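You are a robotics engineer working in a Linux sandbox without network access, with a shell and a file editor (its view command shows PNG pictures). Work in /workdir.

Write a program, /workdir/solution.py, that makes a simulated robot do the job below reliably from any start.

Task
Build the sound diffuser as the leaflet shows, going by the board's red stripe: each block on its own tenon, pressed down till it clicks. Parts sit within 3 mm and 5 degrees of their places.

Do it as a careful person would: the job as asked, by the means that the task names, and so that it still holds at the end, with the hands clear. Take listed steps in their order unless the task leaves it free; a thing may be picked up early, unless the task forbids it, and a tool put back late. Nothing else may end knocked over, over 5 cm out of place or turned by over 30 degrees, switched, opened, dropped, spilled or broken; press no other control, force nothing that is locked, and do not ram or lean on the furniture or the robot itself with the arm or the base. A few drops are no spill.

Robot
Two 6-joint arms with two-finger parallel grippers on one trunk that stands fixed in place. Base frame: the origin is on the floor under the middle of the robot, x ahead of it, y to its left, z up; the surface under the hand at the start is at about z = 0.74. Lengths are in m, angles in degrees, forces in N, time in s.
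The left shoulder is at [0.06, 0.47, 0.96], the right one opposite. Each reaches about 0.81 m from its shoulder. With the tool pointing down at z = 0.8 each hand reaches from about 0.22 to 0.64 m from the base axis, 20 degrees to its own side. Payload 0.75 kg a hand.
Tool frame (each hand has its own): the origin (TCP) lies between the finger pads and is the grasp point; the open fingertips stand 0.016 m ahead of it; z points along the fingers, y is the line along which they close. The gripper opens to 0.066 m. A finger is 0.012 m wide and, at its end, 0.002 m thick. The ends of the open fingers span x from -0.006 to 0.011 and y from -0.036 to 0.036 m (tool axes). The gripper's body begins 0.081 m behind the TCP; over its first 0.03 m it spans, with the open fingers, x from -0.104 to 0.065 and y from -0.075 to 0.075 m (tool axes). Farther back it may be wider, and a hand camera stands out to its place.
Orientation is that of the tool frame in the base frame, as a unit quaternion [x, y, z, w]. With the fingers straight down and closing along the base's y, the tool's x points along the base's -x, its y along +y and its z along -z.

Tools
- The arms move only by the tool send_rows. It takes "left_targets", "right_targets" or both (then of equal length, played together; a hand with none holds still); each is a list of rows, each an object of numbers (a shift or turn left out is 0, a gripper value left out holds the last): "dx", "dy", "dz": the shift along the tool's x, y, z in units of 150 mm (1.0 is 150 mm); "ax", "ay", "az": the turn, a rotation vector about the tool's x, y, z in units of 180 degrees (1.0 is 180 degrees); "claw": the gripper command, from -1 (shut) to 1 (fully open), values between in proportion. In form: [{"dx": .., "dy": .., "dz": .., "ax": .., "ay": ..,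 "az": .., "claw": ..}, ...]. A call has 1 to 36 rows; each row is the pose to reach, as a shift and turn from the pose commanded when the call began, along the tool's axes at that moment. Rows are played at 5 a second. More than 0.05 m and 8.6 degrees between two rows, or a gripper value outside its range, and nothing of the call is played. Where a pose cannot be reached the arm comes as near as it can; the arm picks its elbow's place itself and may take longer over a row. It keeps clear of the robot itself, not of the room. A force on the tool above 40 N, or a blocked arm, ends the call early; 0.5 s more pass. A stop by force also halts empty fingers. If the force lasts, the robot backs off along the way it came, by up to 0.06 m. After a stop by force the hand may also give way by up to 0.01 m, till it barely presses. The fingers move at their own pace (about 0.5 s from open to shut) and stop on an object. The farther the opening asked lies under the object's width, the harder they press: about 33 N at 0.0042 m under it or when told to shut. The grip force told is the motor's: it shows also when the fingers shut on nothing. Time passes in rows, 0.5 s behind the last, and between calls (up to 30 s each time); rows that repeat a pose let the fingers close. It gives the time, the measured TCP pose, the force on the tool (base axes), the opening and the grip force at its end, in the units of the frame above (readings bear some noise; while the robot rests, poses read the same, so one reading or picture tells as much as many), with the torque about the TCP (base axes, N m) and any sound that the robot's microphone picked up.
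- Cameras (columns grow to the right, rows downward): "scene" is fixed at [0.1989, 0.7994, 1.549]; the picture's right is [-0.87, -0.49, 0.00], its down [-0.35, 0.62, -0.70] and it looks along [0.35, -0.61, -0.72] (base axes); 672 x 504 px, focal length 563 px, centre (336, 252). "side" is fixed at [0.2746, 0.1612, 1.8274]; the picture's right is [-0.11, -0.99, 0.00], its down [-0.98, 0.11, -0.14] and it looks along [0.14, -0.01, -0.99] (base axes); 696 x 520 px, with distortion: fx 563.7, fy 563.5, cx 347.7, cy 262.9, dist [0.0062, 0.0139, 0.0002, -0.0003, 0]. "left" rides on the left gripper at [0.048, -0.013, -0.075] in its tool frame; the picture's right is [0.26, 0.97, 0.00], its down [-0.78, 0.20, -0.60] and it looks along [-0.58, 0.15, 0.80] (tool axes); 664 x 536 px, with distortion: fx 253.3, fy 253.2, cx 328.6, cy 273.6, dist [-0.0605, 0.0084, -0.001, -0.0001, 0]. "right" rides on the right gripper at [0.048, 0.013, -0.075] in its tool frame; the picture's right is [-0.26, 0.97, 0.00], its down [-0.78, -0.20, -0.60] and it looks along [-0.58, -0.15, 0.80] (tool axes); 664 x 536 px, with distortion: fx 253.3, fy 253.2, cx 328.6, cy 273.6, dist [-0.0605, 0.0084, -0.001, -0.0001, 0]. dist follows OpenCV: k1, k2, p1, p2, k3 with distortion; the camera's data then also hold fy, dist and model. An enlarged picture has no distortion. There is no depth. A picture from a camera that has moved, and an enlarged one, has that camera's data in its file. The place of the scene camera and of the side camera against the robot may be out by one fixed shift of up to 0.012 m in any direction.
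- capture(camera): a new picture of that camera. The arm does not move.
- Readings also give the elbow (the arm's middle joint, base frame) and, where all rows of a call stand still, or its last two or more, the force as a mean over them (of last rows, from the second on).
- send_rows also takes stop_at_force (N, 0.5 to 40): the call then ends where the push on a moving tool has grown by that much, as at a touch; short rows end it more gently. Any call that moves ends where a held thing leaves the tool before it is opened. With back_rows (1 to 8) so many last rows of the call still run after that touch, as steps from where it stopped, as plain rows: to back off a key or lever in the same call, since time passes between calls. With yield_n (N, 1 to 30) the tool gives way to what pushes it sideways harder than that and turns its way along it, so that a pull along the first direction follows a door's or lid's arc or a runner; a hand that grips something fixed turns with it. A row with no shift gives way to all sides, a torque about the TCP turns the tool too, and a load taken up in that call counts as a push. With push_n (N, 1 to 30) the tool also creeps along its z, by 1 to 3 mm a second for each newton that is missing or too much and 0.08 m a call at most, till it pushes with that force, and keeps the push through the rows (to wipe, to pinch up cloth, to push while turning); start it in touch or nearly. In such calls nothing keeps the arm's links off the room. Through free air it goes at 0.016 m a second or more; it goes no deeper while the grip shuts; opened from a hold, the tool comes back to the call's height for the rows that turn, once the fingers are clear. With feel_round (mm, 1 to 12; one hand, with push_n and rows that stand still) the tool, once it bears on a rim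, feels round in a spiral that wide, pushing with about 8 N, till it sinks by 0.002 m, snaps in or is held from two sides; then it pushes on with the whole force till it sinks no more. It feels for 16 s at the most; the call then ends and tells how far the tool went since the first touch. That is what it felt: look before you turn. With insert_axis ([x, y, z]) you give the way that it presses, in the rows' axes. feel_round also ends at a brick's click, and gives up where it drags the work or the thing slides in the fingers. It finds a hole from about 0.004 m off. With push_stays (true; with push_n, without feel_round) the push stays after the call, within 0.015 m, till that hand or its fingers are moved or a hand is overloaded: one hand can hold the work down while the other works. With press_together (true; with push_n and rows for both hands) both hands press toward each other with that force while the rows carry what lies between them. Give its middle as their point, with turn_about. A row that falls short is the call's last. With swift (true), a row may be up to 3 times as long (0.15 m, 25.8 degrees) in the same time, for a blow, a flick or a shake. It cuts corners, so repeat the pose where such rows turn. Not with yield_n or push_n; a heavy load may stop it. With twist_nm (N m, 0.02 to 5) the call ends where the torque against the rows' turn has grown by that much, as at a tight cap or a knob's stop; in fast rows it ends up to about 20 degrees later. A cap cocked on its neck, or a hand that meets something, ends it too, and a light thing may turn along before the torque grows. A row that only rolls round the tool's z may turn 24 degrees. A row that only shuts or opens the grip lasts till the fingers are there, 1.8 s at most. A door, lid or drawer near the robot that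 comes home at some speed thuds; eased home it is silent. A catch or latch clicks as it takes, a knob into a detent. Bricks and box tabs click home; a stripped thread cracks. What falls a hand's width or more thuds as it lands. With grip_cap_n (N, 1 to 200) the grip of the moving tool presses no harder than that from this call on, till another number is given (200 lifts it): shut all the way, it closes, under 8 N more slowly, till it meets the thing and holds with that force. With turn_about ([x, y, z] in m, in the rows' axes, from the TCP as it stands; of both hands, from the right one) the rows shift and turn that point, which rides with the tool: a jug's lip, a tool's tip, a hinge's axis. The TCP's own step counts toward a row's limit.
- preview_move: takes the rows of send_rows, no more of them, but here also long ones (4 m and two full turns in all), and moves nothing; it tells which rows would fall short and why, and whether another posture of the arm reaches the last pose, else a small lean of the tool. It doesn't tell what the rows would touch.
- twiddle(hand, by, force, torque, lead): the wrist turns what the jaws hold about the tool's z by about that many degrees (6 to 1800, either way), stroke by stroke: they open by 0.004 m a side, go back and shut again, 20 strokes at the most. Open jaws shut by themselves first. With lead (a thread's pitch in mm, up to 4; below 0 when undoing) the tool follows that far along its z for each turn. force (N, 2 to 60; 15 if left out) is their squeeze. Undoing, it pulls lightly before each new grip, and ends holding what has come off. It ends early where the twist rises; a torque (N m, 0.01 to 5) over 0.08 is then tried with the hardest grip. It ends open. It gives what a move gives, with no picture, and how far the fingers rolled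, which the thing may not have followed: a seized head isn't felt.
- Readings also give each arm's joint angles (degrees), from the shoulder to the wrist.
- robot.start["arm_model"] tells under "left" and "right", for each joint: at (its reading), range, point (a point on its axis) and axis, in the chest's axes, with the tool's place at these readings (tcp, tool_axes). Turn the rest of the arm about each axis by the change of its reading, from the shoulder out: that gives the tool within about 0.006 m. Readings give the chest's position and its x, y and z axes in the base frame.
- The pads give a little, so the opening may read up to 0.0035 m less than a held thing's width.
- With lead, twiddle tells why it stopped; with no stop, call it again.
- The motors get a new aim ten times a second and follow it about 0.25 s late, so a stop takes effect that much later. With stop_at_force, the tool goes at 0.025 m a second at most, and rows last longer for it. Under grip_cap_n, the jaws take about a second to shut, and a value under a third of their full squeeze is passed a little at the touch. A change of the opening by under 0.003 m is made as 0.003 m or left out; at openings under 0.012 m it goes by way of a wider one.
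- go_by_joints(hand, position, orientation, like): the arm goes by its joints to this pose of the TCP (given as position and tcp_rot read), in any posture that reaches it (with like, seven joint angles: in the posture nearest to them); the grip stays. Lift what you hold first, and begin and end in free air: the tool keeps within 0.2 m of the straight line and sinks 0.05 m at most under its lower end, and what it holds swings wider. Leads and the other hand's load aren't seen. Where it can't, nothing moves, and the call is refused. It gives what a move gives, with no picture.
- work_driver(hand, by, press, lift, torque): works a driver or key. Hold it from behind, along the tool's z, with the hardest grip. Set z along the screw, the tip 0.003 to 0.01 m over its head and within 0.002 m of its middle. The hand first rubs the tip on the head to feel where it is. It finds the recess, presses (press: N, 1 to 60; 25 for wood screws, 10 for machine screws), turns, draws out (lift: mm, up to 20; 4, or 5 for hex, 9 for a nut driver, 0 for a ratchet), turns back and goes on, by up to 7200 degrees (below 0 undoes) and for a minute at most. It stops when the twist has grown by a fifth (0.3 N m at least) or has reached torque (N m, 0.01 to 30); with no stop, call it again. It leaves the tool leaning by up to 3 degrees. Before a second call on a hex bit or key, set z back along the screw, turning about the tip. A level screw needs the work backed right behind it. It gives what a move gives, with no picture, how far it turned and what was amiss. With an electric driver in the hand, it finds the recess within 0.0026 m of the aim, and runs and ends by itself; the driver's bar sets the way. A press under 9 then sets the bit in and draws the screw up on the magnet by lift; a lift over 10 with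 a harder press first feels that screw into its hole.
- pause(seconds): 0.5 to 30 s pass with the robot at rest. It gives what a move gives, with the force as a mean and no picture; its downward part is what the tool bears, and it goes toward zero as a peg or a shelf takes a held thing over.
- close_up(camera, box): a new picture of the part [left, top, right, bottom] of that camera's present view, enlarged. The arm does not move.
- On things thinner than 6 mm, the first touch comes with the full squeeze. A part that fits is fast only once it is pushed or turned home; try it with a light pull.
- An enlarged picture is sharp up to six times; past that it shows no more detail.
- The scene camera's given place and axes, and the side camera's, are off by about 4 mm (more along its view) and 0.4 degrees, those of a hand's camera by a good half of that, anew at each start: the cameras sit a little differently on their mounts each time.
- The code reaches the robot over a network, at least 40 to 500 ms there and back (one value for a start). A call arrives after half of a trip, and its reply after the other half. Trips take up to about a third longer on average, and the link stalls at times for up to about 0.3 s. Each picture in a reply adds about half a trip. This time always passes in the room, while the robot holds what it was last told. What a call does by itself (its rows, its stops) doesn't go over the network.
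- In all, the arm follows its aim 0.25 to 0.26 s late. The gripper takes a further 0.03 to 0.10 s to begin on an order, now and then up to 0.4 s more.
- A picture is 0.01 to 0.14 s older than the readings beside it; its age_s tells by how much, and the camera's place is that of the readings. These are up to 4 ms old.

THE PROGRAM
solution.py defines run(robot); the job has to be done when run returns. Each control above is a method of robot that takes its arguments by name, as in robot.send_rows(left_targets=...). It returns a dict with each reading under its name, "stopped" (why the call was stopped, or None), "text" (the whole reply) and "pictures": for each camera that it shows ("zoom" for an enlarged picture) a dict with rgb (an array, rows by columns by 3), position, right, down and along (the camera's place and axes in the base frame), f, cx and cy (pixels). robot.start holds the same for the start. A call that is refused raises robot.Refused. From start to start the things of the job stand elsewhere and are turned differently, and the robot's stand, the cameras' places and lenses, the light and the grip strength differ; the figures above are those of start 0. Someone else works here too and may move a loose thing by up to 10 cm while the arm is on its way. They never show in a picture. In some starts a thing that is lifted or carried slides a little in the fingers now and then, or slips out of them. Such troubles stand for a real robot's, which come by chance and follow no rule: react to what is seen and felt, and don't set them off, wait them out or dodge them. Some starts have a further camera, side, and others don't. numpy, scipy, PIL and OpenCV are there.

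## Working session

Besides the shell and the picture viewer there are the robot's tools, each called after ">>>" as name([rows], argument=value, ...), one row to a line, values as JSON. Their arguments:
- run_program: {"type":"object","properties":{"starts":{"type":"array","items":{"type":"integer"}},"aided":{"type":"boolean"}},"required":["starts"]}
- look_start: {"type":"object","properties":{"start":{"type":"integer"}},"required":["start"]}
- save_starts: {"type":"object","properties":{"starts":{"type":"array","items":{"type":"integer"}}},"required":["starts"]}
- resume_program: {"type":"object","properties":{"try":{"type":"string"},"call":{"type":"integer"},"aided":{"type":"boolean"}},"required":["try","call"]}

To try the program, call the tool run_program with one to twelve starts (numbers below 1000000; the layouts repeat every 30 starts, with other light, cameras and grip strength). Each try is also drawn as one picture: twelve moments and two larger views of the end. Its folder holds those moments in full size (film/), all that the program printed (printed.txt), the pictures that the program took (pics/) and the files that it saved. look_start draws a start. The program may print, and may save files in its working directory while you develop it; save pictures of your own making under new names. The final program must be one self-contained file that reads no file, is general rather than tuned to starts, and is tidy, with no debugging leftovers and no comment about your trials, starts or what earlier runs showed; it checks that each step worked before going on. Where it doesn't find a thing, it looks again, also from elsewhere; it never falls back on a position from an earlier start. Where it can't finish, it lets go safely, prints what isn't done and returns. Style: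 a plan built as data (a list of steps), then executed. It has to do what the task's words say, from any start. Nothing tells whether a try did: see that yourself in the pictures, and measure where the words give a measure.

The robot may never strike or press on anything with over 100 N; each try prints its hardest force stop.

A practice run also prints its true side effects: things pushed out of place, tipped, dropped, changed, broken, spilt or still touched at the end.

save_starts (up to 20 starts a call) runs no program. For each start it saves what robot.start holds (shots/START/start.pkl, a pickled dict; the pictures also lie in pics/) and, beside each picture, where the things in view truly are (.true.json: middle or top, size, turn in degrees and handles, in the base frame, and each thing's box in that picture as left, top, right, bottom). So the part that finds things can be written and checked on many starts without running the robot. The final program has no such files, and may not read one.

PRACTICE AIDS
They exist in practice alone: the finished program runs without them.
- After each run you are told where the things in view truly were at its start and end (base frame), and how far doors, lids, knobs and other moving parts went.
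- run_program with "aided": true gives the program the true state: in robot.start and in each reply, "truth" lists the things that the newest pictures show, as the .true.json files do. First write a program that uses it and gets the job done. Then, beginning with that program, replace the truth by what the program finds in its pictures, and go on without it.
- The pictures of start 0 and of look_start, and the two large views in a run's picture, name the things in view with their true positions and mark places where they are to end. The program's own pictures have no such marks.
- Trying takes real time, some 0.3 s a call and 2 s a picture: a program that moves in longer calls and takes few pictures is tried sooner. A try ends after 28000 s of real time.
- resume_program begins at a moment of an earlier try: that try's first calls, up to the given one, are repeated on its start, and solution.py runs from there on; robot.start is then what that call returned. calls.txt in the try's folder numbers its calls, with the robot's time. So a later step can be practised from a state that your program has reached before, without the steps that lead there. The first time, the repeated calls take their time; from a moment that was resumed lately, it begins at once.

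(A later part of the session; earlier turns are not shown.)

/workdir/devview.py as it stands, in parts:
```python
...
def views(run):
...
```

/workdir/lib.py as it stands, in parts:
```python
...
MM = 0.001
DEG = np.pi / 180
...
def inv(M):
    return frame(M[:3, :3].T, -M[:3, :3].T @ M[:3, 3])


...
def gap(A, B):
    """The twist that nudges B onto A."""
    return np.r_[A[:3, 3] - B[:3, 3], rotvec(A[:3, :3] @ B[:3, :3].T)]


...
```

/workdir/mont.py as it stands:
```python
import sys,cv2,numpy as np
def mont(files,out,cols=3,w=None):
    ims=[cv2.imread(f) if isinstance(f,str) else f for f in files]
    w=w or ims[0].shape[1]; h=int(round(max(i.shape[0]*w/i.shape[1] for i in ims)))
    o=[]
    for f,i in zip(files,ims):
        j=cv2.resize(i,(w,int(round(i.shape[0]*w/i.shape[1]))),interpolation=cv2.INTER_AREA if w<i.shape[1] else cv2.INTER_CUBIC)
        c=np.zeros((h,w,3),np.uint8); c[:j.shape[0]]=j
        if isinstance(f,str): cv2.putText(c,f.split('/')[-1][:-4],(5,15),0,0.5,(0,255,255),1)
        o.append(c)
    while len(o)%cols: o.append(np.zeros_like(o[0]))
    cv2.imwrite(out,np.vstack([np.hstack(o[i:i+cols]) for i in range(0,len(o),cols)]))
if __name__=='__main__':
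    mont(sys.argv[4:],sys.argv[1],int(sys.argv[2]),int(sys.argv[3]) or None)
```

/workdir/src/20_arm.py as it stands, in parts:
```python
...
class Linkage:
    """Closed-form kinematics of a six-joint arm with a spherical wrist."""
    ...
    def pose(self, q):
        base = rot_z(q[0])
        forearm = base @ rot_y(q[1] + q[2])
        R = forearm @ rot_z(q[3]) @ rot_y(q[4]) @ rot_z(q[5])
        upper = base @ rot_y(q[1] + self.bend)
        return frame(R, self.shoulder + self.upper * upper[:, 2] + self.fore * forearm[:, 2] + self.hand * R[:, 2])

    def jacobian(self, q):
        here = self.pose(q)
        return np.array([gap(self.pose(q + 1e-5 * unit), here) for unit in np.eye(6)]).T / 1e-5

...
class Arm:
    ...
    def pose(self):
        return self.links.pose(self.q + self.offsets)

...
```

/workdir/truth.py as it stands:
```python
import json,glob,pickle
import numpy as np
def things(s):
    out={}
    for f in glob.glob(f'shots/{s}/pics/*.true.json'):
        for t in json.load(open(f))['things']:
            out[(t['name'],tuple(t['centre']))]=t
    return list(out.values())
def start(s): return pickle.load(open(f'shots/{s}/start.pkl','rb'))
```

```bash
cd /workdir && for s in 0 1 2 7; do echo == $s; awk '/press_home/{p=1} p{print} /HEARD|!!/{p=0}' runs/017_start$s/log.txt | grep -v "^ *!! *\(seat\|pick\)" | awk '/press_home/{print; next} /HEARD|did not click/{print last; print; next} {last=$0}' | cut -c1-170 | grep -v HEARD | paste - - | awk '{$1=$1};1' | cut -c1-190; done
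```

```text
== 0
press_home((0, 4)) #106 t149 move l [[441.8, 126.5, 789.0] y175.9 t180.0] off[1.7, -2.5, 11.8, -0.6, -0.6, 0.0] F[1.0, -1.0, 15.0] w0.0 #111
press_home((1, 0)) #135 t180 move l [[413.8, 276.4, 795.0] y176.0 t180.0] off[0.2, 0.1, 6.7, -0.2, -0.3, -0.1] F[-7.0, 3.0, 19.0] w0.0 #138
press_home((2, 1)) #168 t212 move l [[374.9, 242.1, 795.0] y175.8 t180.0] off[0.9, -0.5, 6.4, -0.3, -0.5, -0.0] F[-2.0, 3.0, 18.0] w0.0 #171
press_home((3, 3)) #223 t274 move l [[329.4, 167.2, 795.0] y86.5 t180.0] off[1.5, -0.7, 6.0, -0.3, -0.5, 0.0] F[-1.0, 1.0, 17.0] w0.0 #226
press_home((4, 2)) #270 t334 move l [[295.2, 206.9, 815.0] y86.5 t180.0] off[0.9, 0.5, 0.3, 0.2, -0.2, 0.1] F[-6.0, 8.0, 4.0] w50.8 #271
press_home((0, 2)) #296 t365 move l [[446.1, 200.1, 816.0] y176.1 t180.0] off[2.2, -1.9, 9.2, -0.3, -0.7, 0.2] F[3.0, -2.0, 19.0] w0.0 #300
press_home((1, 4)) #325 t398 move l [[404.4, 129.1, 816.0] y176.4 t180.0] off[2.3, -1.4, 8.8, -0.3, -0.7, -0.0] F[1.0, -1.0, 14.0] w0.0 #329
press_home((2, 0)) #413 t521 move l [[376.7, 279.0, 839.0] y176.9 t180.0] off[0.9, -0.4, 0.9, -0.1, -0.3, -0.3] F[-11.0, 6.0, 1.0] w50.8 #414
press_home((4, 1)) #459 t588 move l [[297.1, 243.3, 839.0] y86.3 t180.0] off[0.3, 0.4, 0.3, -0.1, 0.2, 0.0] F[-5.0, 3.0, -3.0] w50.8 #460
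press_home((0, 0)) #488 t619 move l [[450.4, 273.6, 843.0] y176.3 t180.0] off[2.3, -0.9, 6.8, -0.3, -0.9, 0.0] F[-2.0, 2.0, 13.0] w0.0 #491
press_home((1, 2)) #516 t653 move l [[404.9, 199.1, 843.0] y85.5 t180.0] off[2.2, -2.1, 6.2, -0.4, -0.7, -0.1] F[6.0, -4.0, 14.0] w0.0 #519
press_home((2, 3)) #568 t718 move l [[369.7, 168.5, 843.0] y175.9 t180.0] off[2.6, -2.4, 6.0, -0.6, -0.4, -0.0] F[4.0, -3.0, 14.0] w0.0 #571
press_home((3, 1)) #616 t778 move l [[333.7, 240.5, 863.0] y86.5 t180.0] off[0.2, 1.0, -0.8, -0.0, -0.4, 0.1] F[-8.0, 9.0, -0.0] w51.1 #617
== 1
press_home((0, 4)) #104 t162 move l [[238.4, 83.9, 815.0] y88.2 t180.0] off[0.2, -1.8, 0.2, 0.2, -0.3, -0.2] F[-6.0, 13.0, 0.0] w51.0 #105
press_home((1, 0)) #131 t196 move l [[390.1, 119.9, 815.0] y178.6 t180.0] off[1.0, -1.0, -0.9, -0.1, -0.2, -0.1] F[1.0, -2.0, -4.0] w51.3 #132
press_home((2, 1)) #202 t297 move l [[350.0, 154.2, 795.0] y88.5 t180.0] off[0.7, -2.9, 6.4, -0.2, -0.1, 0.2] F[1.0, -2.0, 16.0] w0.0 #205
press_home((3, 3)) #245 t356 move l [[277.2, 193.0, 795.0] y88.9 t180.0] off[0.5, -0.2, 6.8, -0.5, -0.3, 0.1] F[-3.0, 5.0, 20.0] w0.0 #248
press_home((4, 2)) #292 t422 move l [[314.5, 236.2, 815.0] y-91.1 t180.0] off[0.1, -1.2, 0.5, -0.0, -0.1, 0.1] F[8.0, -10.0, -4.0] w45.1 #293
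press_home((0, 2)) #316 t454 move l [[311.9, 81.2, 819.0] y88.5 t180.0] off[2.3, -1.4, 5.9, -0.4, -0.4, -0.1] F[3.0, -3.0, 14.0] w0.0 #319
press_home((1, 4)) #355 t497 move l [[239.4, 120.5, 819.0] y89.0 t180.0] off[1.7, 0.5, 5.8, -0.3, -0.2, 0.1] F[0.0, 1.0, 22.0] w0.0 #358
== 2
press_home((0, 4)) #117 t168 move l [[240.4, 234.7, 815.0] y2.7 t180.0] off[0.5, -1.1, 1.9, -0.2, -0.1, 0.3] F[-6.0, 10.0, 3.0] w50.8 #118
press_home((1, 0)) #141 t203 move l [[290.2, 85.4, 815.0] y93.2 t180.0] off[-0.3, -0.1, -2.1, 0.1, -0.1, 0.1] F[8.0, -15.0, -3.0] w51.2 #142
press_home((2, 1)) #178 t241 move l [[329.1, 129.5, 815.0] y-176.9 t180.0] off[-0.5, 0.0, -3.1, 0.4, 0.1, -0.1] F[12.0, -14.0, -5.0] w51.2 #179
press_home((3, 3)) #220 t296 move l [[362.1, 205.7, 815.0] y-177.4 t180.0] off[-1.0, 0.0, -0.9, -0.1, 0.1, -0.3] F[-12.0, 10.0, 2.0] w51.2 #221
press_home((4, 2)) #267 t356 move l [[397.3, 166.9, 815.0] y93.1 t180.0] off[1.8, -0.7, 2.7, 0.1, -0.3, 0.1] F[-13.0, 12.0, 2.0] w45.3 #268
press_home((0, 2)) #293 t387 move l [[249.4, 157.2, 839.0] y93.1 t180.0] off[1.6, -0.6, 3.5, -0.4, -0.3, -0.0] F[-6.0, 10.0, 3.0] w50.8 #294
press_home((1, 4)) #341 t434 move l [[285.8, 237.3, 819.0] y-176.6 t180.0] off[1.4, -2.4, 7.8, -0.7, -0.6, -0.2] F[2.0, -3.0, 29.0] w0.0 #344
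press_home((2, 0)) #424 t521 move l [[326.8, 88.0, 839.0] y92.8 t180.0] off[0.2, 0.3, 1.6, -0.1, -0.2, 0.1] F[-10.0, 15.0, 1.0] w51.2 #425
== 7
press_home((0, 4)) #156 t263 move l [[549.4, 294.4, 795.0] y-173.1 t180.0] off[1.4, -0.2, 6.5, -0.0, -0.1, 0.2] F[6.0, -2.0, 15.0] w0.0 #159
press_home((1, 0)) #194 t299 move l [[492.4, 435.7, 795.0] y-173.2 t180.0] off[0.8, 2.0, 6.9, 0.0, -0.5, -0.1] F[3.0, 2.0, 18.0] w0.0 #197
press_home((2, 1)) #241 t345 move l [[460.5, 394.5, 815.0] y-172.4 t180.0] off[0.3, -0.5, -0.7, -0.2, -0.0, -0.0] F[16.0, -2.0, -6.0] w51.1 #242
press_home((3, 3)) #268 t374 move l [[430.7, 312.9, 815.0] y97.3 t180.0] off[-0.7, -1.0, 1.2, -0.0, 0.1, 0.0] F[4.0, -2.0, 6.0] w50.8 #269
press_home((4, 2)) #297 t412 move l [[389.0, 344.6, 815.0] y97.0 t180.0] off[1.5, 1.4, 1.4, 0.1, -0.2, 0.2] F[-12.0, 6.0, 1.0] w51.1 #298
press_home((0, 2)) #321 t439 move l [[538.9, 367.7, 857.0] y-172.7 t180.0] off[-0.3, -1.3, -2.0, -0.3, -0.2, -0.2] F[-4.0, 0.0, -7.0] w0.0 #330
!! fit_block the block did not click press_home((0, 2)) #336 t457
move l [[539.0, 365.0, 857.0] y167.9 t180.0] off[0.9, -0.2, -3.0, 0.1, 0.4, -0.2] F[-2.0, 1.0, -8.0] w0.0 #345 !! fit_block the block did not click
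press_home((0, 2)) #351 t477 move l [[539.1, 364.9, 819.0] y167.7 t180.0] off[2.8, -0.2, 6.9, -0.3, -0.8, -0.0] F[-2.0, -0.0, 11.0] w0.0 #354
press_home((1, 4)) #383 t512 move l [[512.4, 290.2, 857.0] y-172.5 t180.0] off[0.0, -0.2, 0.5, -0.1, -0.2, 0.1] F[-3.0, 2.0, -8.0] w0.0 #391
!! fit_block the block did not click press_home((1, 4)) #397 t529
move l [[512.0, 286.0, 816.0] y158.4 t180.0] off[2.7, -1.1, 9.6, -0.4, -0.7, 0.1] F[8.0, -2.0, 20.0] w0.0 #402 press_home((2, 0)) #432 t567
move l [[455.7, 430.7, 839.0] y-172.6 t180.0] off[0.4, -1.2, 0.9, 0.3, -0.1, -0.1] F[-15.0, 2.0, 0.0] w50.8 #433 press_home((4, 1)) #482 t638
move l [[382.9, 387.7, 857.0] y-82.3 t180.0] off[0.2, 0.5, -1.6, 0.0, -0.1, -0.1] F[-3.0, 0.0, -8.0] w0.0 #487 !! fit_block the block did not click
press_home((4, 1)) #493 t652 move l [[387.6, 382.3, 839.0] y165.4 t180.0] off[-0.5, -0.8, 0.7, 0.1, -0.0, -0.1] F[4.0, 1.0, 6.0] w66.0 #495
press_home((0, 0)) #521 t685 move l [[529.3, 440.0, 881.0] y-172.7 t180.0] off[-0.0, -0.3, -2.3, 0.0, 0.1, 0.0] F[-2.0, 0.0, -8.0] w0.0 #530
!! fit_block the block did not click press_home((0, 0)) #536 t703
move l [[530.3, 438.7, 843.0] y176.2 t180.0] off[3.3, 0.1, 6.8, -0.0, -0.9, 0.2] F[8.0, 0.0, 15.0] w0.0 #539 press_home((1, 2)) #566 t739
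move l [[502.5, 362.7, 863.0] y-172.5 t180.0] off[0.5, -1.7, 0.5, -0.1, -0.1, -0.2] F[-17.0, 4.0, -0.0] w51.0 #567 press_home((2, 3)) #674 t852
move l [[470.7, 321.4, 840.0] y-172.8 t180.0] off[2.6, 0.1, 9.8, -0.5, -1.1, -0.0] F[4.0, -1.0, 17.0] w0.0 #678 press_home((3, 1)) #728 t923
move l [[419.8, 392.6, 881.0] y-83.2 t180.0] off[-1.8, -1.7, -0.7, 0.0, -0.0, -0.3] F[-2.0, 2.0, -9.0] w0.0 #734 !! fit_block the block did not click
press_home((3, 1)) #740 t939 move l [[424.8, 387.0, 881.0] y167.4 t180.0] off[0.1, -0.1, -1.5, 0.1, -0.2, 0.0] F[-1.0, 1.0, -9.0] w0.0 #747
!! fit_block the block did not click press_home((3, 1)) #753 t954
move l [[424.7, 387.2, 843.0] y167.0 t180.0] off[3.8, -1.0, 7.0, -0.2, -0.8, -0.1] F[4.0, -2.0, 19.0] w0.0 #756 press_home((4, 4)) #855 t1054
move l [[399.3, 271.3, 843.0] y97.0 t180.0] off[2.0, -0.9, 6.6, -0.4, -0.9, -0.0] F[1.0, -1.0, 16.0] w0.0 #858 press_home((0, 3)) #883 t1086
move l [[544.5, 330.7, 864.0] y-172.7 t180.0] off[2.2, -1.0, 9.5, -0.5, -1.2, -0.1] F[12.0, -4.0, 18.0] w0.0 #887 press_home((1, 1)) #1113 t1267
move l [[496.7, 401.5, 867.0] y-171.8 t180.0] off[3.3, 0.6, 7.0, -0.0, -0.8, 0.2] F[5.0, -1.0, 15.0] w0.0 #1116 press_home((2, 4)) #1141 t1301
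move l [[476.1, 287.7, 905.0] y-172.1 t180.0] off[-0.3, -0.5, 0.4, 0.0, -0.1, -0.0] F[-3.0, 2.0, -8.0] w0.0 #1151 !! fit_block the block did not click
press_home((2, 4)) #1157 t1321 move l [[475.6, 283.2, 867.0] y156.5 t180.0] off[2.3, -1.8, 6.7, -0.3, -0.6, -0.1] F[4.0, -2.0, 15.0] w0.0 #1161
press_home((3, 2)) #1262 t1432 move l [[425.5, 349.8, 867.0] y98.0 t180.0] off[2.6, -1.4, 6.9, -0.3, -0.9, -0.0] F[4.0, -0.0, 14.0] w0.0 #1265
```

```bash
cd /workdir && cat > t1.py <<'E'
exec(open('devview.py').read().split("if __name__")[0])
V=views('017_start7')
for n in (319,334,336,349,351,359):
    n=min(V,key=lambda m:abs(m-n)); tr=V[n]['truth']
    tr=tr['things'] if isinstance(tr,dict) else tr
    print(n)
    for t in tr:
        if 'board' in t['name'] or ('short' in t['name'] and abs(t['centre'][0]-.538)<.02 and abs(t['centre'][1]-.367)<.02): print('  ',{k:v for k,v in t.items() if k!='box'})
E
python3 t1.py; sed -n 500,536p runs/017_start7/log.txt | cut -c1-200;  sed -n 628,657p runs/017_start7/log.txt | cut -c1-200
```

```text
319
   {'name': 'diffuser board', 'centre': [0.456, 0.349, 0.756], 'size': [0.2, 0.212, 0.033], 'yaw': -83.0, 'tilt': 0, 'foot_top_z': [0.74, 0.773]}
   {'name': 'short block', 'centre': [0.535, 0.358, 0.787], 'size': [0.035, 0.035, 0.048], 'yaw': -83.0, 'tilt': 0, 'foot_top_z': [0.763, 0.811]}
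334
   {'name': 'diffuser board', 'centre': [0.456, 0.349, 0.756], 'size': [0.2, 0.212, 0.033], 'yaw': -83.0, 'tilt': 0, 'foot_top_z': [0.74, 0.773]}
   {'name': 'short block', 'centre': [0.535, 0.358, 0.787], 'size': [0.035, 0.035, 0.048], 'yaw': -83.0, 'tilt': 0, 'foot_top_z': [0.763, 0.811]}
336
   {'name': 'diffuser board', 'centre': [0.456, 0.349, 0.756], 'size': [0.2, 0.212, 0.033], 'yaw': -83.0, 'tilt': 0, 'foot_top_z': [0.74, 0.773]}
   {'name': 'short block', 'centre': [0.535, 0.358, 0.787], 'size': [0.035, 0.035, 0.048], 'yaw': -83.0, 'tilt': 0, 'foot_top_z': [0.763, 0.811]}
349
   {'name': 'diffuser board', 'centre': [0.456, 0.349, 0.756], 'size': [0.2, 0.212, 0.033], 'yaw': -83.0, 'tilt': 0, 'foot_top_z': [0.74, 0.773]}
   {'name': 'short block', 'centre': [0.535, 0.358, 0.787], 'size': [0.035, 0.035, 0.048], 'yaw': -83.0, 'tilt': 0, 'foot_top_z': [0.763, 0.811]}
351
   {'name': 'diffuser board', 'centre': [0.456, 0.349, 0.756], 'size': [0.2, 0.212, 0.033], 'yaw': -83.0, 'tilt': 0, 'foot_top_z': [0.74, 0.773]}
   {'name': 'short block', 'centre': [0.535, 0.358, 0.787], 'size': [0.035, 0.035, 0.048], 'yaw': -83.0, 'tilt': 0, 'foot_top_z': [0.763, 0.811]}
360
   {'name': 'diffuser board', 'centre': [0.456, 0.349, 0.756], 'size': [0.2, 0.212, 0.033], 'yaw': -83.0, 'tilt': 0, 'foot_top_z': [0.74, 0.773]}
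   {'name': 'short block', 'centre': [0.535, 0.358, 0.786], 'size': [0.035, 0.035, 0.048], 'yaw': -83.0, 'tilt': 0, 'foot_top_z': [0.762, 0.81]}
     gauge -> [[5.0, 0.5, 25.8] y89.9 t170.9] sup0.85 fits1 
     follow_board -> <Fit [[461.9, 358.1, 761.3] y-82.6 t0.2] sup0.76 seen1438> 
    sight_seat -> ([[509.2, 289.0, 811.4] y-172.7 t171.1], [  0.19   0.73 -16.25   0.2   -0.09  -0.04]) 
   move l [[509.2, 289.0, 816.4] y-172.7 t171.1] off[0.2, 0.4, 0.2, 0.1, -0.0, 0.0] F[4.0, -1.0, 4.0] w33.8 #379
   move l [[509.2, 289.0, 809.4] y-172.7 t171.1] off[1.1, 0.1, 2.4, 0.0, -0.2, 0.0] F[4.0, -1.0, 8.0] w33.8 #380
     gauge -> [[4.9, 0.5, 25.9] y89.9 t170.9] sup0.85 fits1 
     follow_board -> <Fit [[462.2, 358.3, 761.3] y-82.6 t0.1] sup0.75 seen1235> 
    sight_seat -> ([[509.3, 289.2, 811.5] y-172.8 t171.0], [-0.77  0.01 -0.44 -0.02  0.08 -0.04]) 
   move l [[509.2, 289.0, 841.4] y-172.7 t171.1] off[-2.5, 0.9, -0.9, -0.0, -0.0, 0.2] F[-2.0, 2.0, -8.0] w50.8 #383
  press_home((1, 4)) #383 t512
   move l [[512.4, 290.2, 839.0] y-172.5 t180.0] off[-1.6, 1.1, -1.3, 0.0, 0.3, 0.1] F[-18.0, 7.0, 0.0] w50.8 #384
   move l [[512.4, 290.2, 819.0] y-172.5 t180.0] off[1.2, -0.2, 6.8, -0.1, -0.3, 0.1] F[-0.0, 0.0, 14.0] w0.0 #386
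   move l [[512.4, 290.2, 816.0] y-172.5 t180.0] off[1.2, -0.2, 9.7, -0.1, -0.4, 0.1] F[-5.0, 4.0, 19.0] w0.0 #387
   move l [[512.4, 290.2, 813.0] y-172.5 t180.0] off[1.3, -0.2, 12.6, -0.1, -0.4, 0.1] F[-5.0, 3.0, 22.0] w0.0 #388
   move l [[512.4, 290.2, 810.0] y-172.5 t180.0] off[1.7, -0.3, 15.6, -0.2, -0.5, 0.1] F[-4.0, 2.0, 29.0] w0.0 #389
   move l [[512.4, 290.2, 807.0] y-172.5 t180.0] off[1.9, -0.1, 18.6, -0.2, -0.8, 0.0] F[-2.0, 2.0, 32.0] w0.0 #390
   move l [[512.4, 290.2, 857.0] y-172.5 t180.0] off[0.0, -0.2, 0.5, -0.1, -0.2, 0.1] F[-3.0, 2.0, -8.0] w0.0 #391
  !! fit_block the block did not click
 recover() #392 t524
  move l [[512.5, 289.4, 889.5] y-172.3 t179.9] off[-0.5, 0.2, 0.0, 0.1, -0.1, 0.0] F[-3.0, 2.0, -10.0] w65.9 #393
  check_board() #393 t525
   move l [[451.9, 374.5, 1009.5] y164.5 t180.0] off[-2.6, -0.1, 1.1, -0.2, -0.5, -0.0] F[17.0, -5.0, 3.0] w65.9 #394
    follow_board -> <Fit [[462.0, 356.1, 761.6] y-82.6 t0.6] sup0.83 seen2033> 
     find_blocks -> () 
    note_blocks -> v395 cream0 teal2 orange5 black5 
  take_stock([0.512, 0.289, 0.859]) #395 t527
   move l [[504.0, 306.7, 987.5] y158.3 t180.0] off[-0.6, -0.1, -0.4, 0.2, 0.1, 0.1] F[-19.0, 7.0, -7.0] w65.9 #396
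     find_blocks -> () 
    note_blocks -> v397 cream0 teal2 orange5 black5 
 fit_block((1, 4)) #397 t529
  press_home((1, 4)) #397 t529
   move l [[512.0, 286.0, 852.0] y158.4 t180.0] off[3.4, -0.4, -0.2, 0.0, -0.2, -0.2] F[6.0, -2.0, 5.0] w65.9 #398
   move l [[512.0, 286.0, 839.0] y158.4 t180.0] off[0.8, -0.3, -0.7, -0.2, 0.0, 0.1] F[-3.0, 2.0, 3.0] w65.9 #399
   move l [[512.0, 286.0, 819.0] y158.4 t180.0] off[2.4, -1.1, 6.8, -0.4, -0.5, 0.1] F[4.0, -2.0, 14.0] w0.0 #401
   move l [[512.0, 286.0, 816.0] y158.4 t180.0] off[2.7, -1.1, 9.6, -0.4, -0.7, 0.1] F[8.0, -2.0, 20.0] w0.0 #402
   HEARD snap #403
   move l [[512.0, 286.0, 813.0] y158.4 t180.0] off[2.1, -0.6, 11.6, -0.3, -0.6, 0.1] F[3.0, -1.0, 22.0] w0.0 #403
    sight_seat -> ([[383.2, 387.8, 809.9] y-82.3 t178.5], [ -0.55   0.81 -17.78   0.83   0.2   -0.04]) 
   move l [[383.2, 387.8, 814.9] y-82.3 t178.5] off[0.4, -0.3, 0.0, -0.4, 0.1, 0.2] F[3.0, 0.0, 6.0] w33.8 #478
   move l [[383.2, 387.8, 807.9] y-82.3 t178.5] off[0.5, -0.3, 2.7, -0.4, -0.0, 0.1] F[2.0, -0.0, 16.0] w33.8 #479
     gauge -> [[4.2, 0.3, 24.8] y179.8 t179.7] sup0.69 fits27 
     follow_board -> <Fit [[461.7, 356.8, 760.9] y-82.5 t0.4] sup0.75 seen1227> 
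    sight_seat -> ([[383.5, 387.6, 810.1] y-82.6 t179.4], [-0.29 -0.11 -0.85 -0.43 -0.28 -0.44]) 
   move l [[383.2, 387.8, 839.9] y-82.3 t178.5] off[-0.2, -0.7, -1.2, -0.2, -0.0, 0.1] F[-1.0, 1.0, -9.0] w50.8 #482
  press_home((4, 1)) #482 t638
   move l [[382.9, 387.7, 839.0] y-82.3 t180.0] off[0.1, -0.9, 0.2, -0.0, 0.1, -0.0] F[14.0, -5.0, -4.0] w50.8 #483
   move l [[382.9, 387.7, 819.0] y-82.3 t180.0] off[2.4, -0.5, 6.9, -0.2, -0.6, -0.2] F[-1.0, 1.0, 22.0] w0.0 #485
   move l [[382.9, 387.7, 816.0] y-82.3 t180.0] off[3.0, -0.1, 9.4, -0.2, -0.8, -0.1] F[-1.0, 2.0, 33.0] w0.0 #486
   move l [[382.9, 387.7, 857.0] y-82.3 t180.0] off[0.2, 0.5, -1.6, 0.0, -0.1, -0.1] F[-3.0, 0.0, -8.0] w0.0 #487
  !! fit_block the block did not click
 recover() #488 t645
  move l [[383.7, 388.1, 885.8] y-82.4 t179.8] off[0.4, 0.0, -1.6, 0.0, -0.0, -0.0] F[-2.0, -0.0, -10.0] w66.0 #489
  check_board() #489 t646
   move l [[451.5, 373.0, 1009.5] y164.3 t180.0] off[0.1, 1.1, -2.8, 0.2, 0.4, 0.1] F[-17.0, 4.0, -7.0] w66.0 #490
    follow_board -> <Fit [[461.9, 356.2, 761.5] y-82.6 t0.5] sup0.80 seen2171> 
     find_blocks -> () 
    note_blocks -> v491 cream0 teal0 orange5 black5 
  take_stock([0.384, 0.388, 0.856]) #491 t650
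   move l [[373.1, 404.1, 987.5] y165.8 t180.0] off[1.4, -1.2, -0.8, 0.0, -0.2, -0.5] F[14.0, -4.0, 3.0] w66.0 #492
     find_blocks -> () 
    note_blocks -> v493 cream0 teal0 orange5 black5 
 fit_block((4, 1)) #493 t652
  press_home((4, 1)) #493 t652
   move l [[387.6, 382.3, 852.0] y165.4 t180.0] off[1.0, 1.1, 0.6, 0.0, -0.2, 0.3] F[5.0, -0.0, 7.0] w66.0 #494
   move l [[387.6, 382.3, 839.0] y165.4 t180.0] off[-0.5, -0.8, 0.7, 0.1, -0.0, -0.1] F[4.0, 1.0, 6.0] w66.0 #495
   HEARD snap #497
   move l [[387.6, 382.3, 819.0] y165.4 t180.0] off[1.1, -1.3, 6.7, -0.0, -0.4, -0.3] F[-4.0, 0.0, 18.0] w0.0 #497
```

```bash
cd /workdir && cat > t2.py <<'E'
exec(open('offline.py').read())
import truth
def moves(run):
    out=[]
    with open(f'runs/{run}/moves.pkl','rb') as f:
        while True:
            try: out.append(pickle.load(f))
            except EOFError: return out
if __name__=='__main__':
  for s in (0,1,2,7):
    st=truth.start(s); L=Linkage(st,'left')
    A=[];b=[]
    for side,q0,rows,ways,aims,q,free,held,F in moves(f'017_start{s}'):
        if side!='left' or held: continue
        J=L.jacobian(q); 
        if abs(np.linalg.det(J))<.01: continue
        W=np.linalg.inv(J.T)[:3]
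        lag=aims[-1]-q
        A.append(np.c_[W*lag, W]); b.append(F)
    A=np.vstack(A);b=np.concatenate(b)
    x=np.linalg.lstsq(A,b,rcond=None)[0]
    print(s,len(b)//3,'kp',x[:6],'t0',x[6:],'res',np.std((A@x-b).reshape(-1,3),0),'of',np.std(b.reshape(-1,3),0))
E
python3 t2.py
```

```text
0 163 kp [  -6.9  -118.05    2.26  -24.58 -153.71    6.89] t0 [ 15.45  -0.3    0.55 -11.85   0.42 -15.52] res [6.65 5.74 3.94] of [8.83 6.97 8.82]
1 119 kp [ -27.11  -99.49   23.31 -207.65  -82.76   14.32] t0 [ 8.83  0.01  0.73 -1.26 -0.3  -8.86] res [8.27 6.07 5.24] of [8.86 6.64 8.41]
2 112 kp [ -11.55 -102.25  -74.42  -33.46 -109.83   15.58] t0 [-4.45  2.15  2.7   2.88  2.21  4.54] res [6.22 5.37 4.44] of [9.77 8.53 9.36]
7 339 kp [ -46.78  -74.46    1.47   79.68 -118.81   -6.15] t0 [-1.12 -0.53  1.1   1.33  0.54  1.17] res [9.57 5.88 7.08] of [10.28  5.54 11.21]
```

```bash
cd /workdir && cat > t3.py <<'E'
exec(open('t2.py').read().split("if __name__")[0])
s=int(sys.argv[1]); st=truth.start(s); L=Linkage(st,'left'); n=0
for side,q0,rows,ways,aims,q,free,held,F in moves(f'017_start{s}'):
    if side!='left' or held or free: continue
    off=gap(L.pose(q),L.pose(rows[-1]))
    if off[2]<4*MM: continue
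    J=L.jacobian(q)
    print('q',(q/DEG).round(1),'aim-q',(aims[-1]-q)/DEG,'way',ways[-1],'Jz',J[2,1:5:1].round(3),'F',F, 'off',(off[:3]/MM).round(1))
    n+=1
    if n>int(sys.argv[2]): break
E
python3 t3.py 7 45 | cut -c1-220
```

```text
q [-20.5  44.   72.   -0.4  63.5 -26.4] aim-q [-0.04  0.97  1.12 -0.02 -1.33 -0.03] way [-0.04  1.    1.    0.57 -1.   -1.  ] Jz [-0.52 -0.27 -0.   -0.  ] F [ 5.9 -2.1 15.3] off [ 1.4 -0.2  6.5]
q [-20.4  44.1  72.1  -0.7  63.  -25.7] aim-q [-0.15  1.22  1.05  0.2  -1.23 -0.09] way [-0.27  1.    1.    0.01 -1.    1.  ] Jz [-0.52 -0.27 -0.   -0.  ] F [ 5.2 -2.  18.3] off [ 2.  -0.6  8.4]
q [ -5.1  29.5  99.5  -0.3  50.1 -10.6] aim-q [-0.41  1.57  0.38  0.32 -0.71 -0.81] way [-1.    1.    1.    0.39 -1.   -1.  ] Jz [-0.44 -0.24 -0.   -0.  ] F [ 3.1  2.4 17.9] off [0.9 2.  6.9]
q [ -5.1  29.6  99.5  -0.4  49.8 -10.6] aim-q [-0.44  1.79 -0.1   0.27 -0.8  -0.83] way [-1.    1.   -0.36 -0.7  -1.   -1.  ] Jz [-0.44 -0.24 -0.   -0.  ] F [-9.   2.5 19.3] off [1.7 1.9 9. ]
q [-11.6  26.1 106.1  -0.3  47.4 -18.1] aim-q [ 0.21  1.48  0.51 -0.15 -0.98  0.49] way [ 0.52  1.    1.   -0.88 -1.    1.  ] Jz [-0.41 -0.22 -0.   -0.  ] F [-0.8 -0.2 20.2] off [ 0.2 -0.8  5.9]
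q [-23.9  25.3 107.5  -0.4  46.4  60. ] aim-q [ 0.27  1.59  0.33 -0.32 -0.54  0.63] way [ 1.  1.  1. -1. -1.  1.] Jz [-0.41 -0.22 -0.   -0.  ] F [ 0.7 -1.8 20.6] off [ 0.5 -1.2  5.9]
q [-21.6  18.5 119.7  -0.   41.1  62.1] aim-q [-0.21  1.76  0.57 -0.55 -0.94  0.5 ] way [-0.59  1.    1.   -0.76 -1.    0.42] Jz [-0.35 -0.2  -0.   -0.  ] F [-0.7  3.5 24.6] off [1.  0.6 6. ]
q [-12.7  36.1  81.8  -0.5  61.3 -18.6] aim-q [-0.23  1.02  0.96  0.26 -0.84 -0.49] way [-0.35  1.    1.    0.35 -1.   -1.  ] Jz [-0.49 -0.27 -0.   -0.  ] F [ 3.9 -1.  13.3] off [1.9 0.3 6.9]
q [-12.8  36.1  81.8  -0.4  61.2 -18.6] aim-q [-0.32  1.31  1.05  0.24 -1.18 -0.47] way [-0.91  1.    1.    0.72 -1.   -1.  ] Jz [-0.49 -0.27 -0.   -0.  ] F [ 1.3  0.6 17.3] off [2.  0.4 9.8]
q [-12.7  35.9  82.1  -0.4  60.8 -18.6] aim-q [-0.26  1.73  0.88  0.06 -1.16 -0.47] way [-0.53  1.    1.   -0.03 -1.   -1.  ] Jz [-0.49 -0.27 -0.   -0.  ] F [ 6.5 -0.4 22.6] off [ 2.2  0.6 12.7]
q [-12.7  35.8  82.4  -0.3  60.4 -18.6] aim-q [-0.27  2.19  0.69 -0.07 -1.13 -0.46] way [-0.61  1.    1.   -0.19 -1.   -1.  ] Jz [-0.49 -0.27 -0.   -0.01] F [-6.5  2.5 24.8] off [ 2.3  0.8 15.6]
q [-12.7  35.8  82.4  -0.3  60.3 -18.6] aim-q [-0.27  2.49  0.61 -0.15 -1.43 -0.5 ] way [-0.45  1.    0.7  -0.53 -1.   -1.  ] Jz [-0.49 -0.27 -0.   -0.01] F [-7.   3.5 27.6] off [ 2.6  0.9 18.6]
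q [-12.7  35.7  82.6  -0.3  59.9 -18.5] aim-q [-0.31  2.89  0.58 -0.13 -1.46 -0.58] way [-0.53  1.    0.88 -0.57 -1.   -1.  ] Jz [-0.49 -0.27 -0.   -0.01] F [ 0.1  1.3 32.6] off [ 2.8  1.  21.5]
q [-13.1  36.3  81.4  -0.3  61.7   0.1] aim-q [-0.09  1.12  0.62 -0.12 -0.66  0.05] way [ 0.   1.   1.  -1.  -1.   0.4] Jz [-0.49 -0.27 -0.   -0.  ] F [ 1.2  1.3 14.4] off [1.5 0.1 6.9]
q [-13.1  36.3  81.5  -0.2  61.6   0.1] aim-q [-0.11  1.43  0.67 -0.19 -0.93  0.11] way [-0.1   1.    1.   -0.97 -1.    0.75] Jz [-0.49 -0.27 -0.   -0.  ] F [ 4.6 -0.8 19.7] off [1.6 0.2 9.7]
q [-13.1  36.2  81.5  -0.2  61.4   0.1] aim-q [-0.11  1.74  0.73 -0.2  -1.18  0.08] way [-0.03  1.    1.   -1.   -1.    0.56] Jz [-0.49 -0.27 -0.   -0.  ] F [ 4.1  0.7 21.5] off [ 2.   0.4 12.7]
q [-13.1  36.2  81.6  -0.2  61.4   0.1] aim-q [-0.14  2.04  0.81 -0.24 -1.5   0.08] way [-0.14  1.    1.   -1.   -1.    0.53] Jz [-0.49 -0.27 -0.   -0.  ] F [-2.   2.7 25. ] off [ 2.2  0.5 15.6]
q [-13.   36.2  81.7  -0.2  61.1   0.1] aim-q [-0.22  2.4   0.78 -0.19 -1.63  0.07] way [-0.15  1.    1.   -0.98 -1.    0.41] Jz [-0.49 -0.27 -0.   -0.  ] F [ 0.1  1.3 29.2] off [ 2.6  1.  18.6]
q [-13.1  36.1  81.8  -0.2  60.9  -0. ] aim-q [-0.26  2.76  0.75 -0.2  -1.82  0.16] way [-0.47  1.    1.   -0.81 -1.    0.44] Jz [-0.49 -0.27 -0.   -0.  ] F [-3.1  2.7 32.3] off [ 2.7  0.9 21.5]
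q [-13.1  36.1  81.8  -0.5  60.8   0.5] aim-q [ 0.12  1.13  0.69  0.08 -0.21 -0.02] way [ 1.    1.    1.   -0.89 -1.    1.  ] Jz [-0.49 -0.27 -0.   -0.01] F [-2.5 -0.5 11.1] off [ 2.8 -0.2  6.9]
q [-13.2  36.1  82.   -0.2  60.7   0.3] aim-q [-0.05  1.41  0.59  0.02 -0.53 -0.11] way [-0.62  1.    1.    0.63 -1.   -1.  ] Jz [-0.49 -0.27 -0.   -0.  ] F [-1.7  0.8 15.3] off [1.8 0.1 8.8]
q [-22.4  35.5  82.9  -0.4  60.8 -28.8] aim-q [-0.29  1.17  0.7   0.05 -0.86 -0.18] way [-0.7  1.   1.   1.  -1.  -1. ] Jz [-0.49 -0.27 -0.   -0.  ] F [-0.2  0.2 13.9] off [ 1.2 -0.2  6.8]
q [-22.4  35.4  83.   -0.4  60.7 -28.8] aim-q [-0.21  1.48  0.75 -0.06 -1.16  0.03] way [-0.22  1.    1.   -0.08 -1.    0.67] Jz [-0.49 -0.27 -0.   -0.  ] F [-5.4  3.6 18.9] off [ 1.2 -0.2  9.7]
q [-22.4  35.5  83.   -0.4  60.7 -28.8] aim-q [-0.21  1.76  0.87 -0.06 -1.55 -0.  ] way [-0.17  1.    1.   -0.06 -1.    0.44] Jz [-0.49 -0.27 -0.   -0.  ] F [-5.4  2.8 21.9] off [ 1.3 -0.2 12.6]
q [-22.4  35.4  83.   -0.4  60.6 -28.8] aim-q [-0.22  2.07  0.95 -0.07 -1.81 -0.  ] way [-0.2   1.    1.   -0.07 -1.    0.43] Jz [-0.49 -0.27 -0.   -0.  ] F [-3.9  2.2 29. ] off [ 1.6 -0.3 15.6]
q [-22.4  35.3  83.2  -0.3  60.2 -28.8] aim-q [-0.2   2.49  0.84 -0.16 -1.88 -0.04] way [-0.16  1.    1.   -0.06 -1.    0.32] Jz [-0.49 -0.27 -0.   -0.  ] F [-2.5  1.5 31.7] off [ 1.9 -0.1 18.7]
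q [-22.9  35.8  82.4  -0.6  60.8  -0.1] aim-q [-0.22  1.04  0.77  0.12 -0.34 -0.15] way [-0.37  1.    1.    1.   -1.   -0.06] Jz [-0.49 -0.27 -0.   -0.  ] F [ 3.7 -1.9 13.6] off [ 2.4 -1.1  6.8]
q [-22.9  35.8  82.4  -0.5  60.6  -0.1] aim-q [-0.22  1.33  0.83  0.05 -0.57 -0.15] way [-0.46  1.    1.    1.   -1.   -0.11] Jz [-0.49 -0.27 -0.   -0.  ] F [ 7.8 -2.4 19.5] off [ 2.7 -1.1  9.6]
q [-22.9  35.8  82.6  -0.5  60.5  -0.1] aim-q [-0.19  1.61  0.76 -0.01 -0.87 -0.13] way [-0.24  1.    1.    0.6  -1.    0.  ] Jz [-0.49 -0.27 -0.   -0.  ] F [ 3.3 -0.7 22. ] off [ 2.1 -0.7 11.6]
q [ -6.6  21.5 108.2  -0.3  49.  -12.7] aim-q [ 0.23  1.4   0.48  0.11 -0.2  -0.04] way [ 0.87  1.    1.   -0.42 -1.    0.93] Jz [-0.4  -0.24 -0.   -0.01] F [ 0.3 -0.7 19.3] off [ 1.6 -0.8  5.9]
q [ -15.1   12.4  123.    -0.4   43.5 -111.4] aim-q [-0.02  1.7   0.71  0.08 -0.67 -0.25] way [ 0.4   1.    1.   -0.12 -1.   -0.1 ] Jz [-0.34 -0.21 -0.   -0.  ] F [-0.8  0.6 22.1] off [ 2.4 -0.5  6.9]
q [ -15.    12.4  123.    -0.4   43.3 -111.4] aim-q [-0.15  2.1   0.78  0.07 -0.96 -0.43] way [-0.14  1.    1.   -0.1  -1.   -1.  ] Jz [-0.34 -0.21 -0.   -0.  ] F [-1.4  2.4 32.7] off [ 3.  -0.2  9.5]
q [-16.   13.2 121.7  -0.3  44.3   0.1] aim-q [ 0.22  1.37  0.78 -0.13 -0.75  0.17] way [ 1.    1.    1.   -0.48 -1.    1.  ] Jz [-0.34 -0.21 -0.   -0.  ] F [-4.3  0.4 17.6] off [ 1.  -1.4  6.7]
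q [ -4.5  30.3  87.1  -0.2  61.6 -10.7] aim-q [-0.21  1.22  0.62  0.11 -0.46 -0.07] way [-0.28  1.    1.   -0.01 -1.    0.6 ] Jz [-0.47 -0.27 -0.   -0.  ] F [-0.4  0.8 12.9] off [1.2 0.5 6.9]
q [ -4.5  30.3  87.1  -0.2  61.2 -10.6] aim-q [-0.16  1.5   0.75  0.05 -0.52 -0.08] way [ 0.14  1.    1.   -1.   -1.    1.  ] Jz [-0.47 -0.27 -0.   -0.01] F [-6.4  1.5 15.7] off [2.4 0.2 9.9]
q [ -4.4  30.3  87.1  -0.2  61.  -10.6] aim-q [-0.22  1.76  0.92  0.08 -0.75 -0.22] way [ 0.13  1.    1.   -1.   -1.    0.27] Jz [-0.47 -0.27 -0.   -0.01] F [ 4.7  0.4 22.6] off [ 3.2  0.7 12.8]
q [ -4.3  30.2  87.3  -0.3  60.6 -10.5] aim-q [-0.37  2.16  0.86  0.15 -0.78 -0.32] way [-0.24  1.    1.   -1.   -1.    0.15] Jz [-0.47 -0.27 -0.   -0.01] F [ 0.6  1.3 25.2] off [ 3.6  1.3 15.8]
q [ -4.3  30.2  87.3  -0.3  60.5 -10.5] aim-q [-0.41  2.46  0.99  0.18 -1.09 -0.41] way [-0.63  1.    1.   -0.44 -1.   -0.23] Jz [-0.47 -0.27 -0.   -0.01] F [-3.7  2.6 27.8] off [ 4.   1.2 18.8]
q [ -4.4  30.1  87.4  -0.1  60.2 -10.6] aim-q [-0.34  2.79  1.04 -0.02 -1.19 -0.31] way [-0.59  1.    1.   -0.54 -1.   -0.34] Jz [-0.48 -0.27 -0.   -0.01] F [-4.2  2.4 31.9] off [ 4.7  1.2 21.8]
q [-4.6 30.6 86.5 -0.4 61.5  0.2] aim-q [-0.29  1.11  1.09  0.17 -0.51  0.02] way [-0.57  1.    1.   -1.   -1.    0.45] Jz [-0.48 -0.27 -0.   -0.01] F [ 8.   0.5 15.2] off [3.3 0.1 6.8]
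q [-4.5 30.6 86.9 -0.3 61.4  0.5] aim-q [-0.31  1.45  0.86  0.18 -0.83 -0.18] way [-0.27  1.    1.   -0.26 -1.    1.  ] Jz [-0.47 -0.27 -0.   -0.  ] F [ 5.1  0.1 17.5] off [1.6 1.  8.6]
q [-14.4  28.   91.2  -0.6  59.5 -20.5] aim-q [ 0.06  1.2   0.93  0.36 -0.42 -0.41] way [ 0.72  1.    1.    0.74 -1.   -0.79] Jz [-0.46 -0.27 -0.   -0.01] F [ 6.4 -3.1 11.1] off [ 3.2 -1.2  6.5]
q [-20.5  24.6  96.9  -0.5  57.3 -26.4] aim-q [-0.22  0.95  0.63  0.15 -0.64 -0.39] way [-0.74  1.    1.   -0.88 -1.   -0.73] Jz [-0.44 -0.26 -0.   -0.  ] F [ 0.6  0.8 12.6] off [1.3 0.9 7. ]
q [-20.5  24.6  97.   -0.5  56.8 -26.4] aim-q [-0.23  1.26  0.51  0.33 -0.56 -0.41] way [-1.    1.    0.55  0.71 -1.   -1.  ] Jz [-0.44 -0.26 -0.   -0.01] F [ 3.7 -0.8 16.6] off [2.6 0.1 9.8]
q [-20.5  24.5  97.3  -0.5  56.6 -26.4] aim-q [-0.25  1.65  0.4   0.29 -0.86 -0.41] way [-0.97  1.    0.77  0.56 -1.   -1.  ] Jz [-0.44 -0.26 -0.   -0.01] F [-10.6   5.1  19. ] off [ 1.2  0.8 11.8]
q [ -12.9   14.5  113.7   -0.3   50.6 -108.3] aim-q [-0.07  1.11  0.8   0.25 -0.67 -0.42] way [-0.27  1.    1.   -0.17 -1.   -0.96] Jz [-0.37 -0.24 -0.   -0.  ] F [ 5.   0.5 16.8] off [ 3.6 -0.5  6.5]
```

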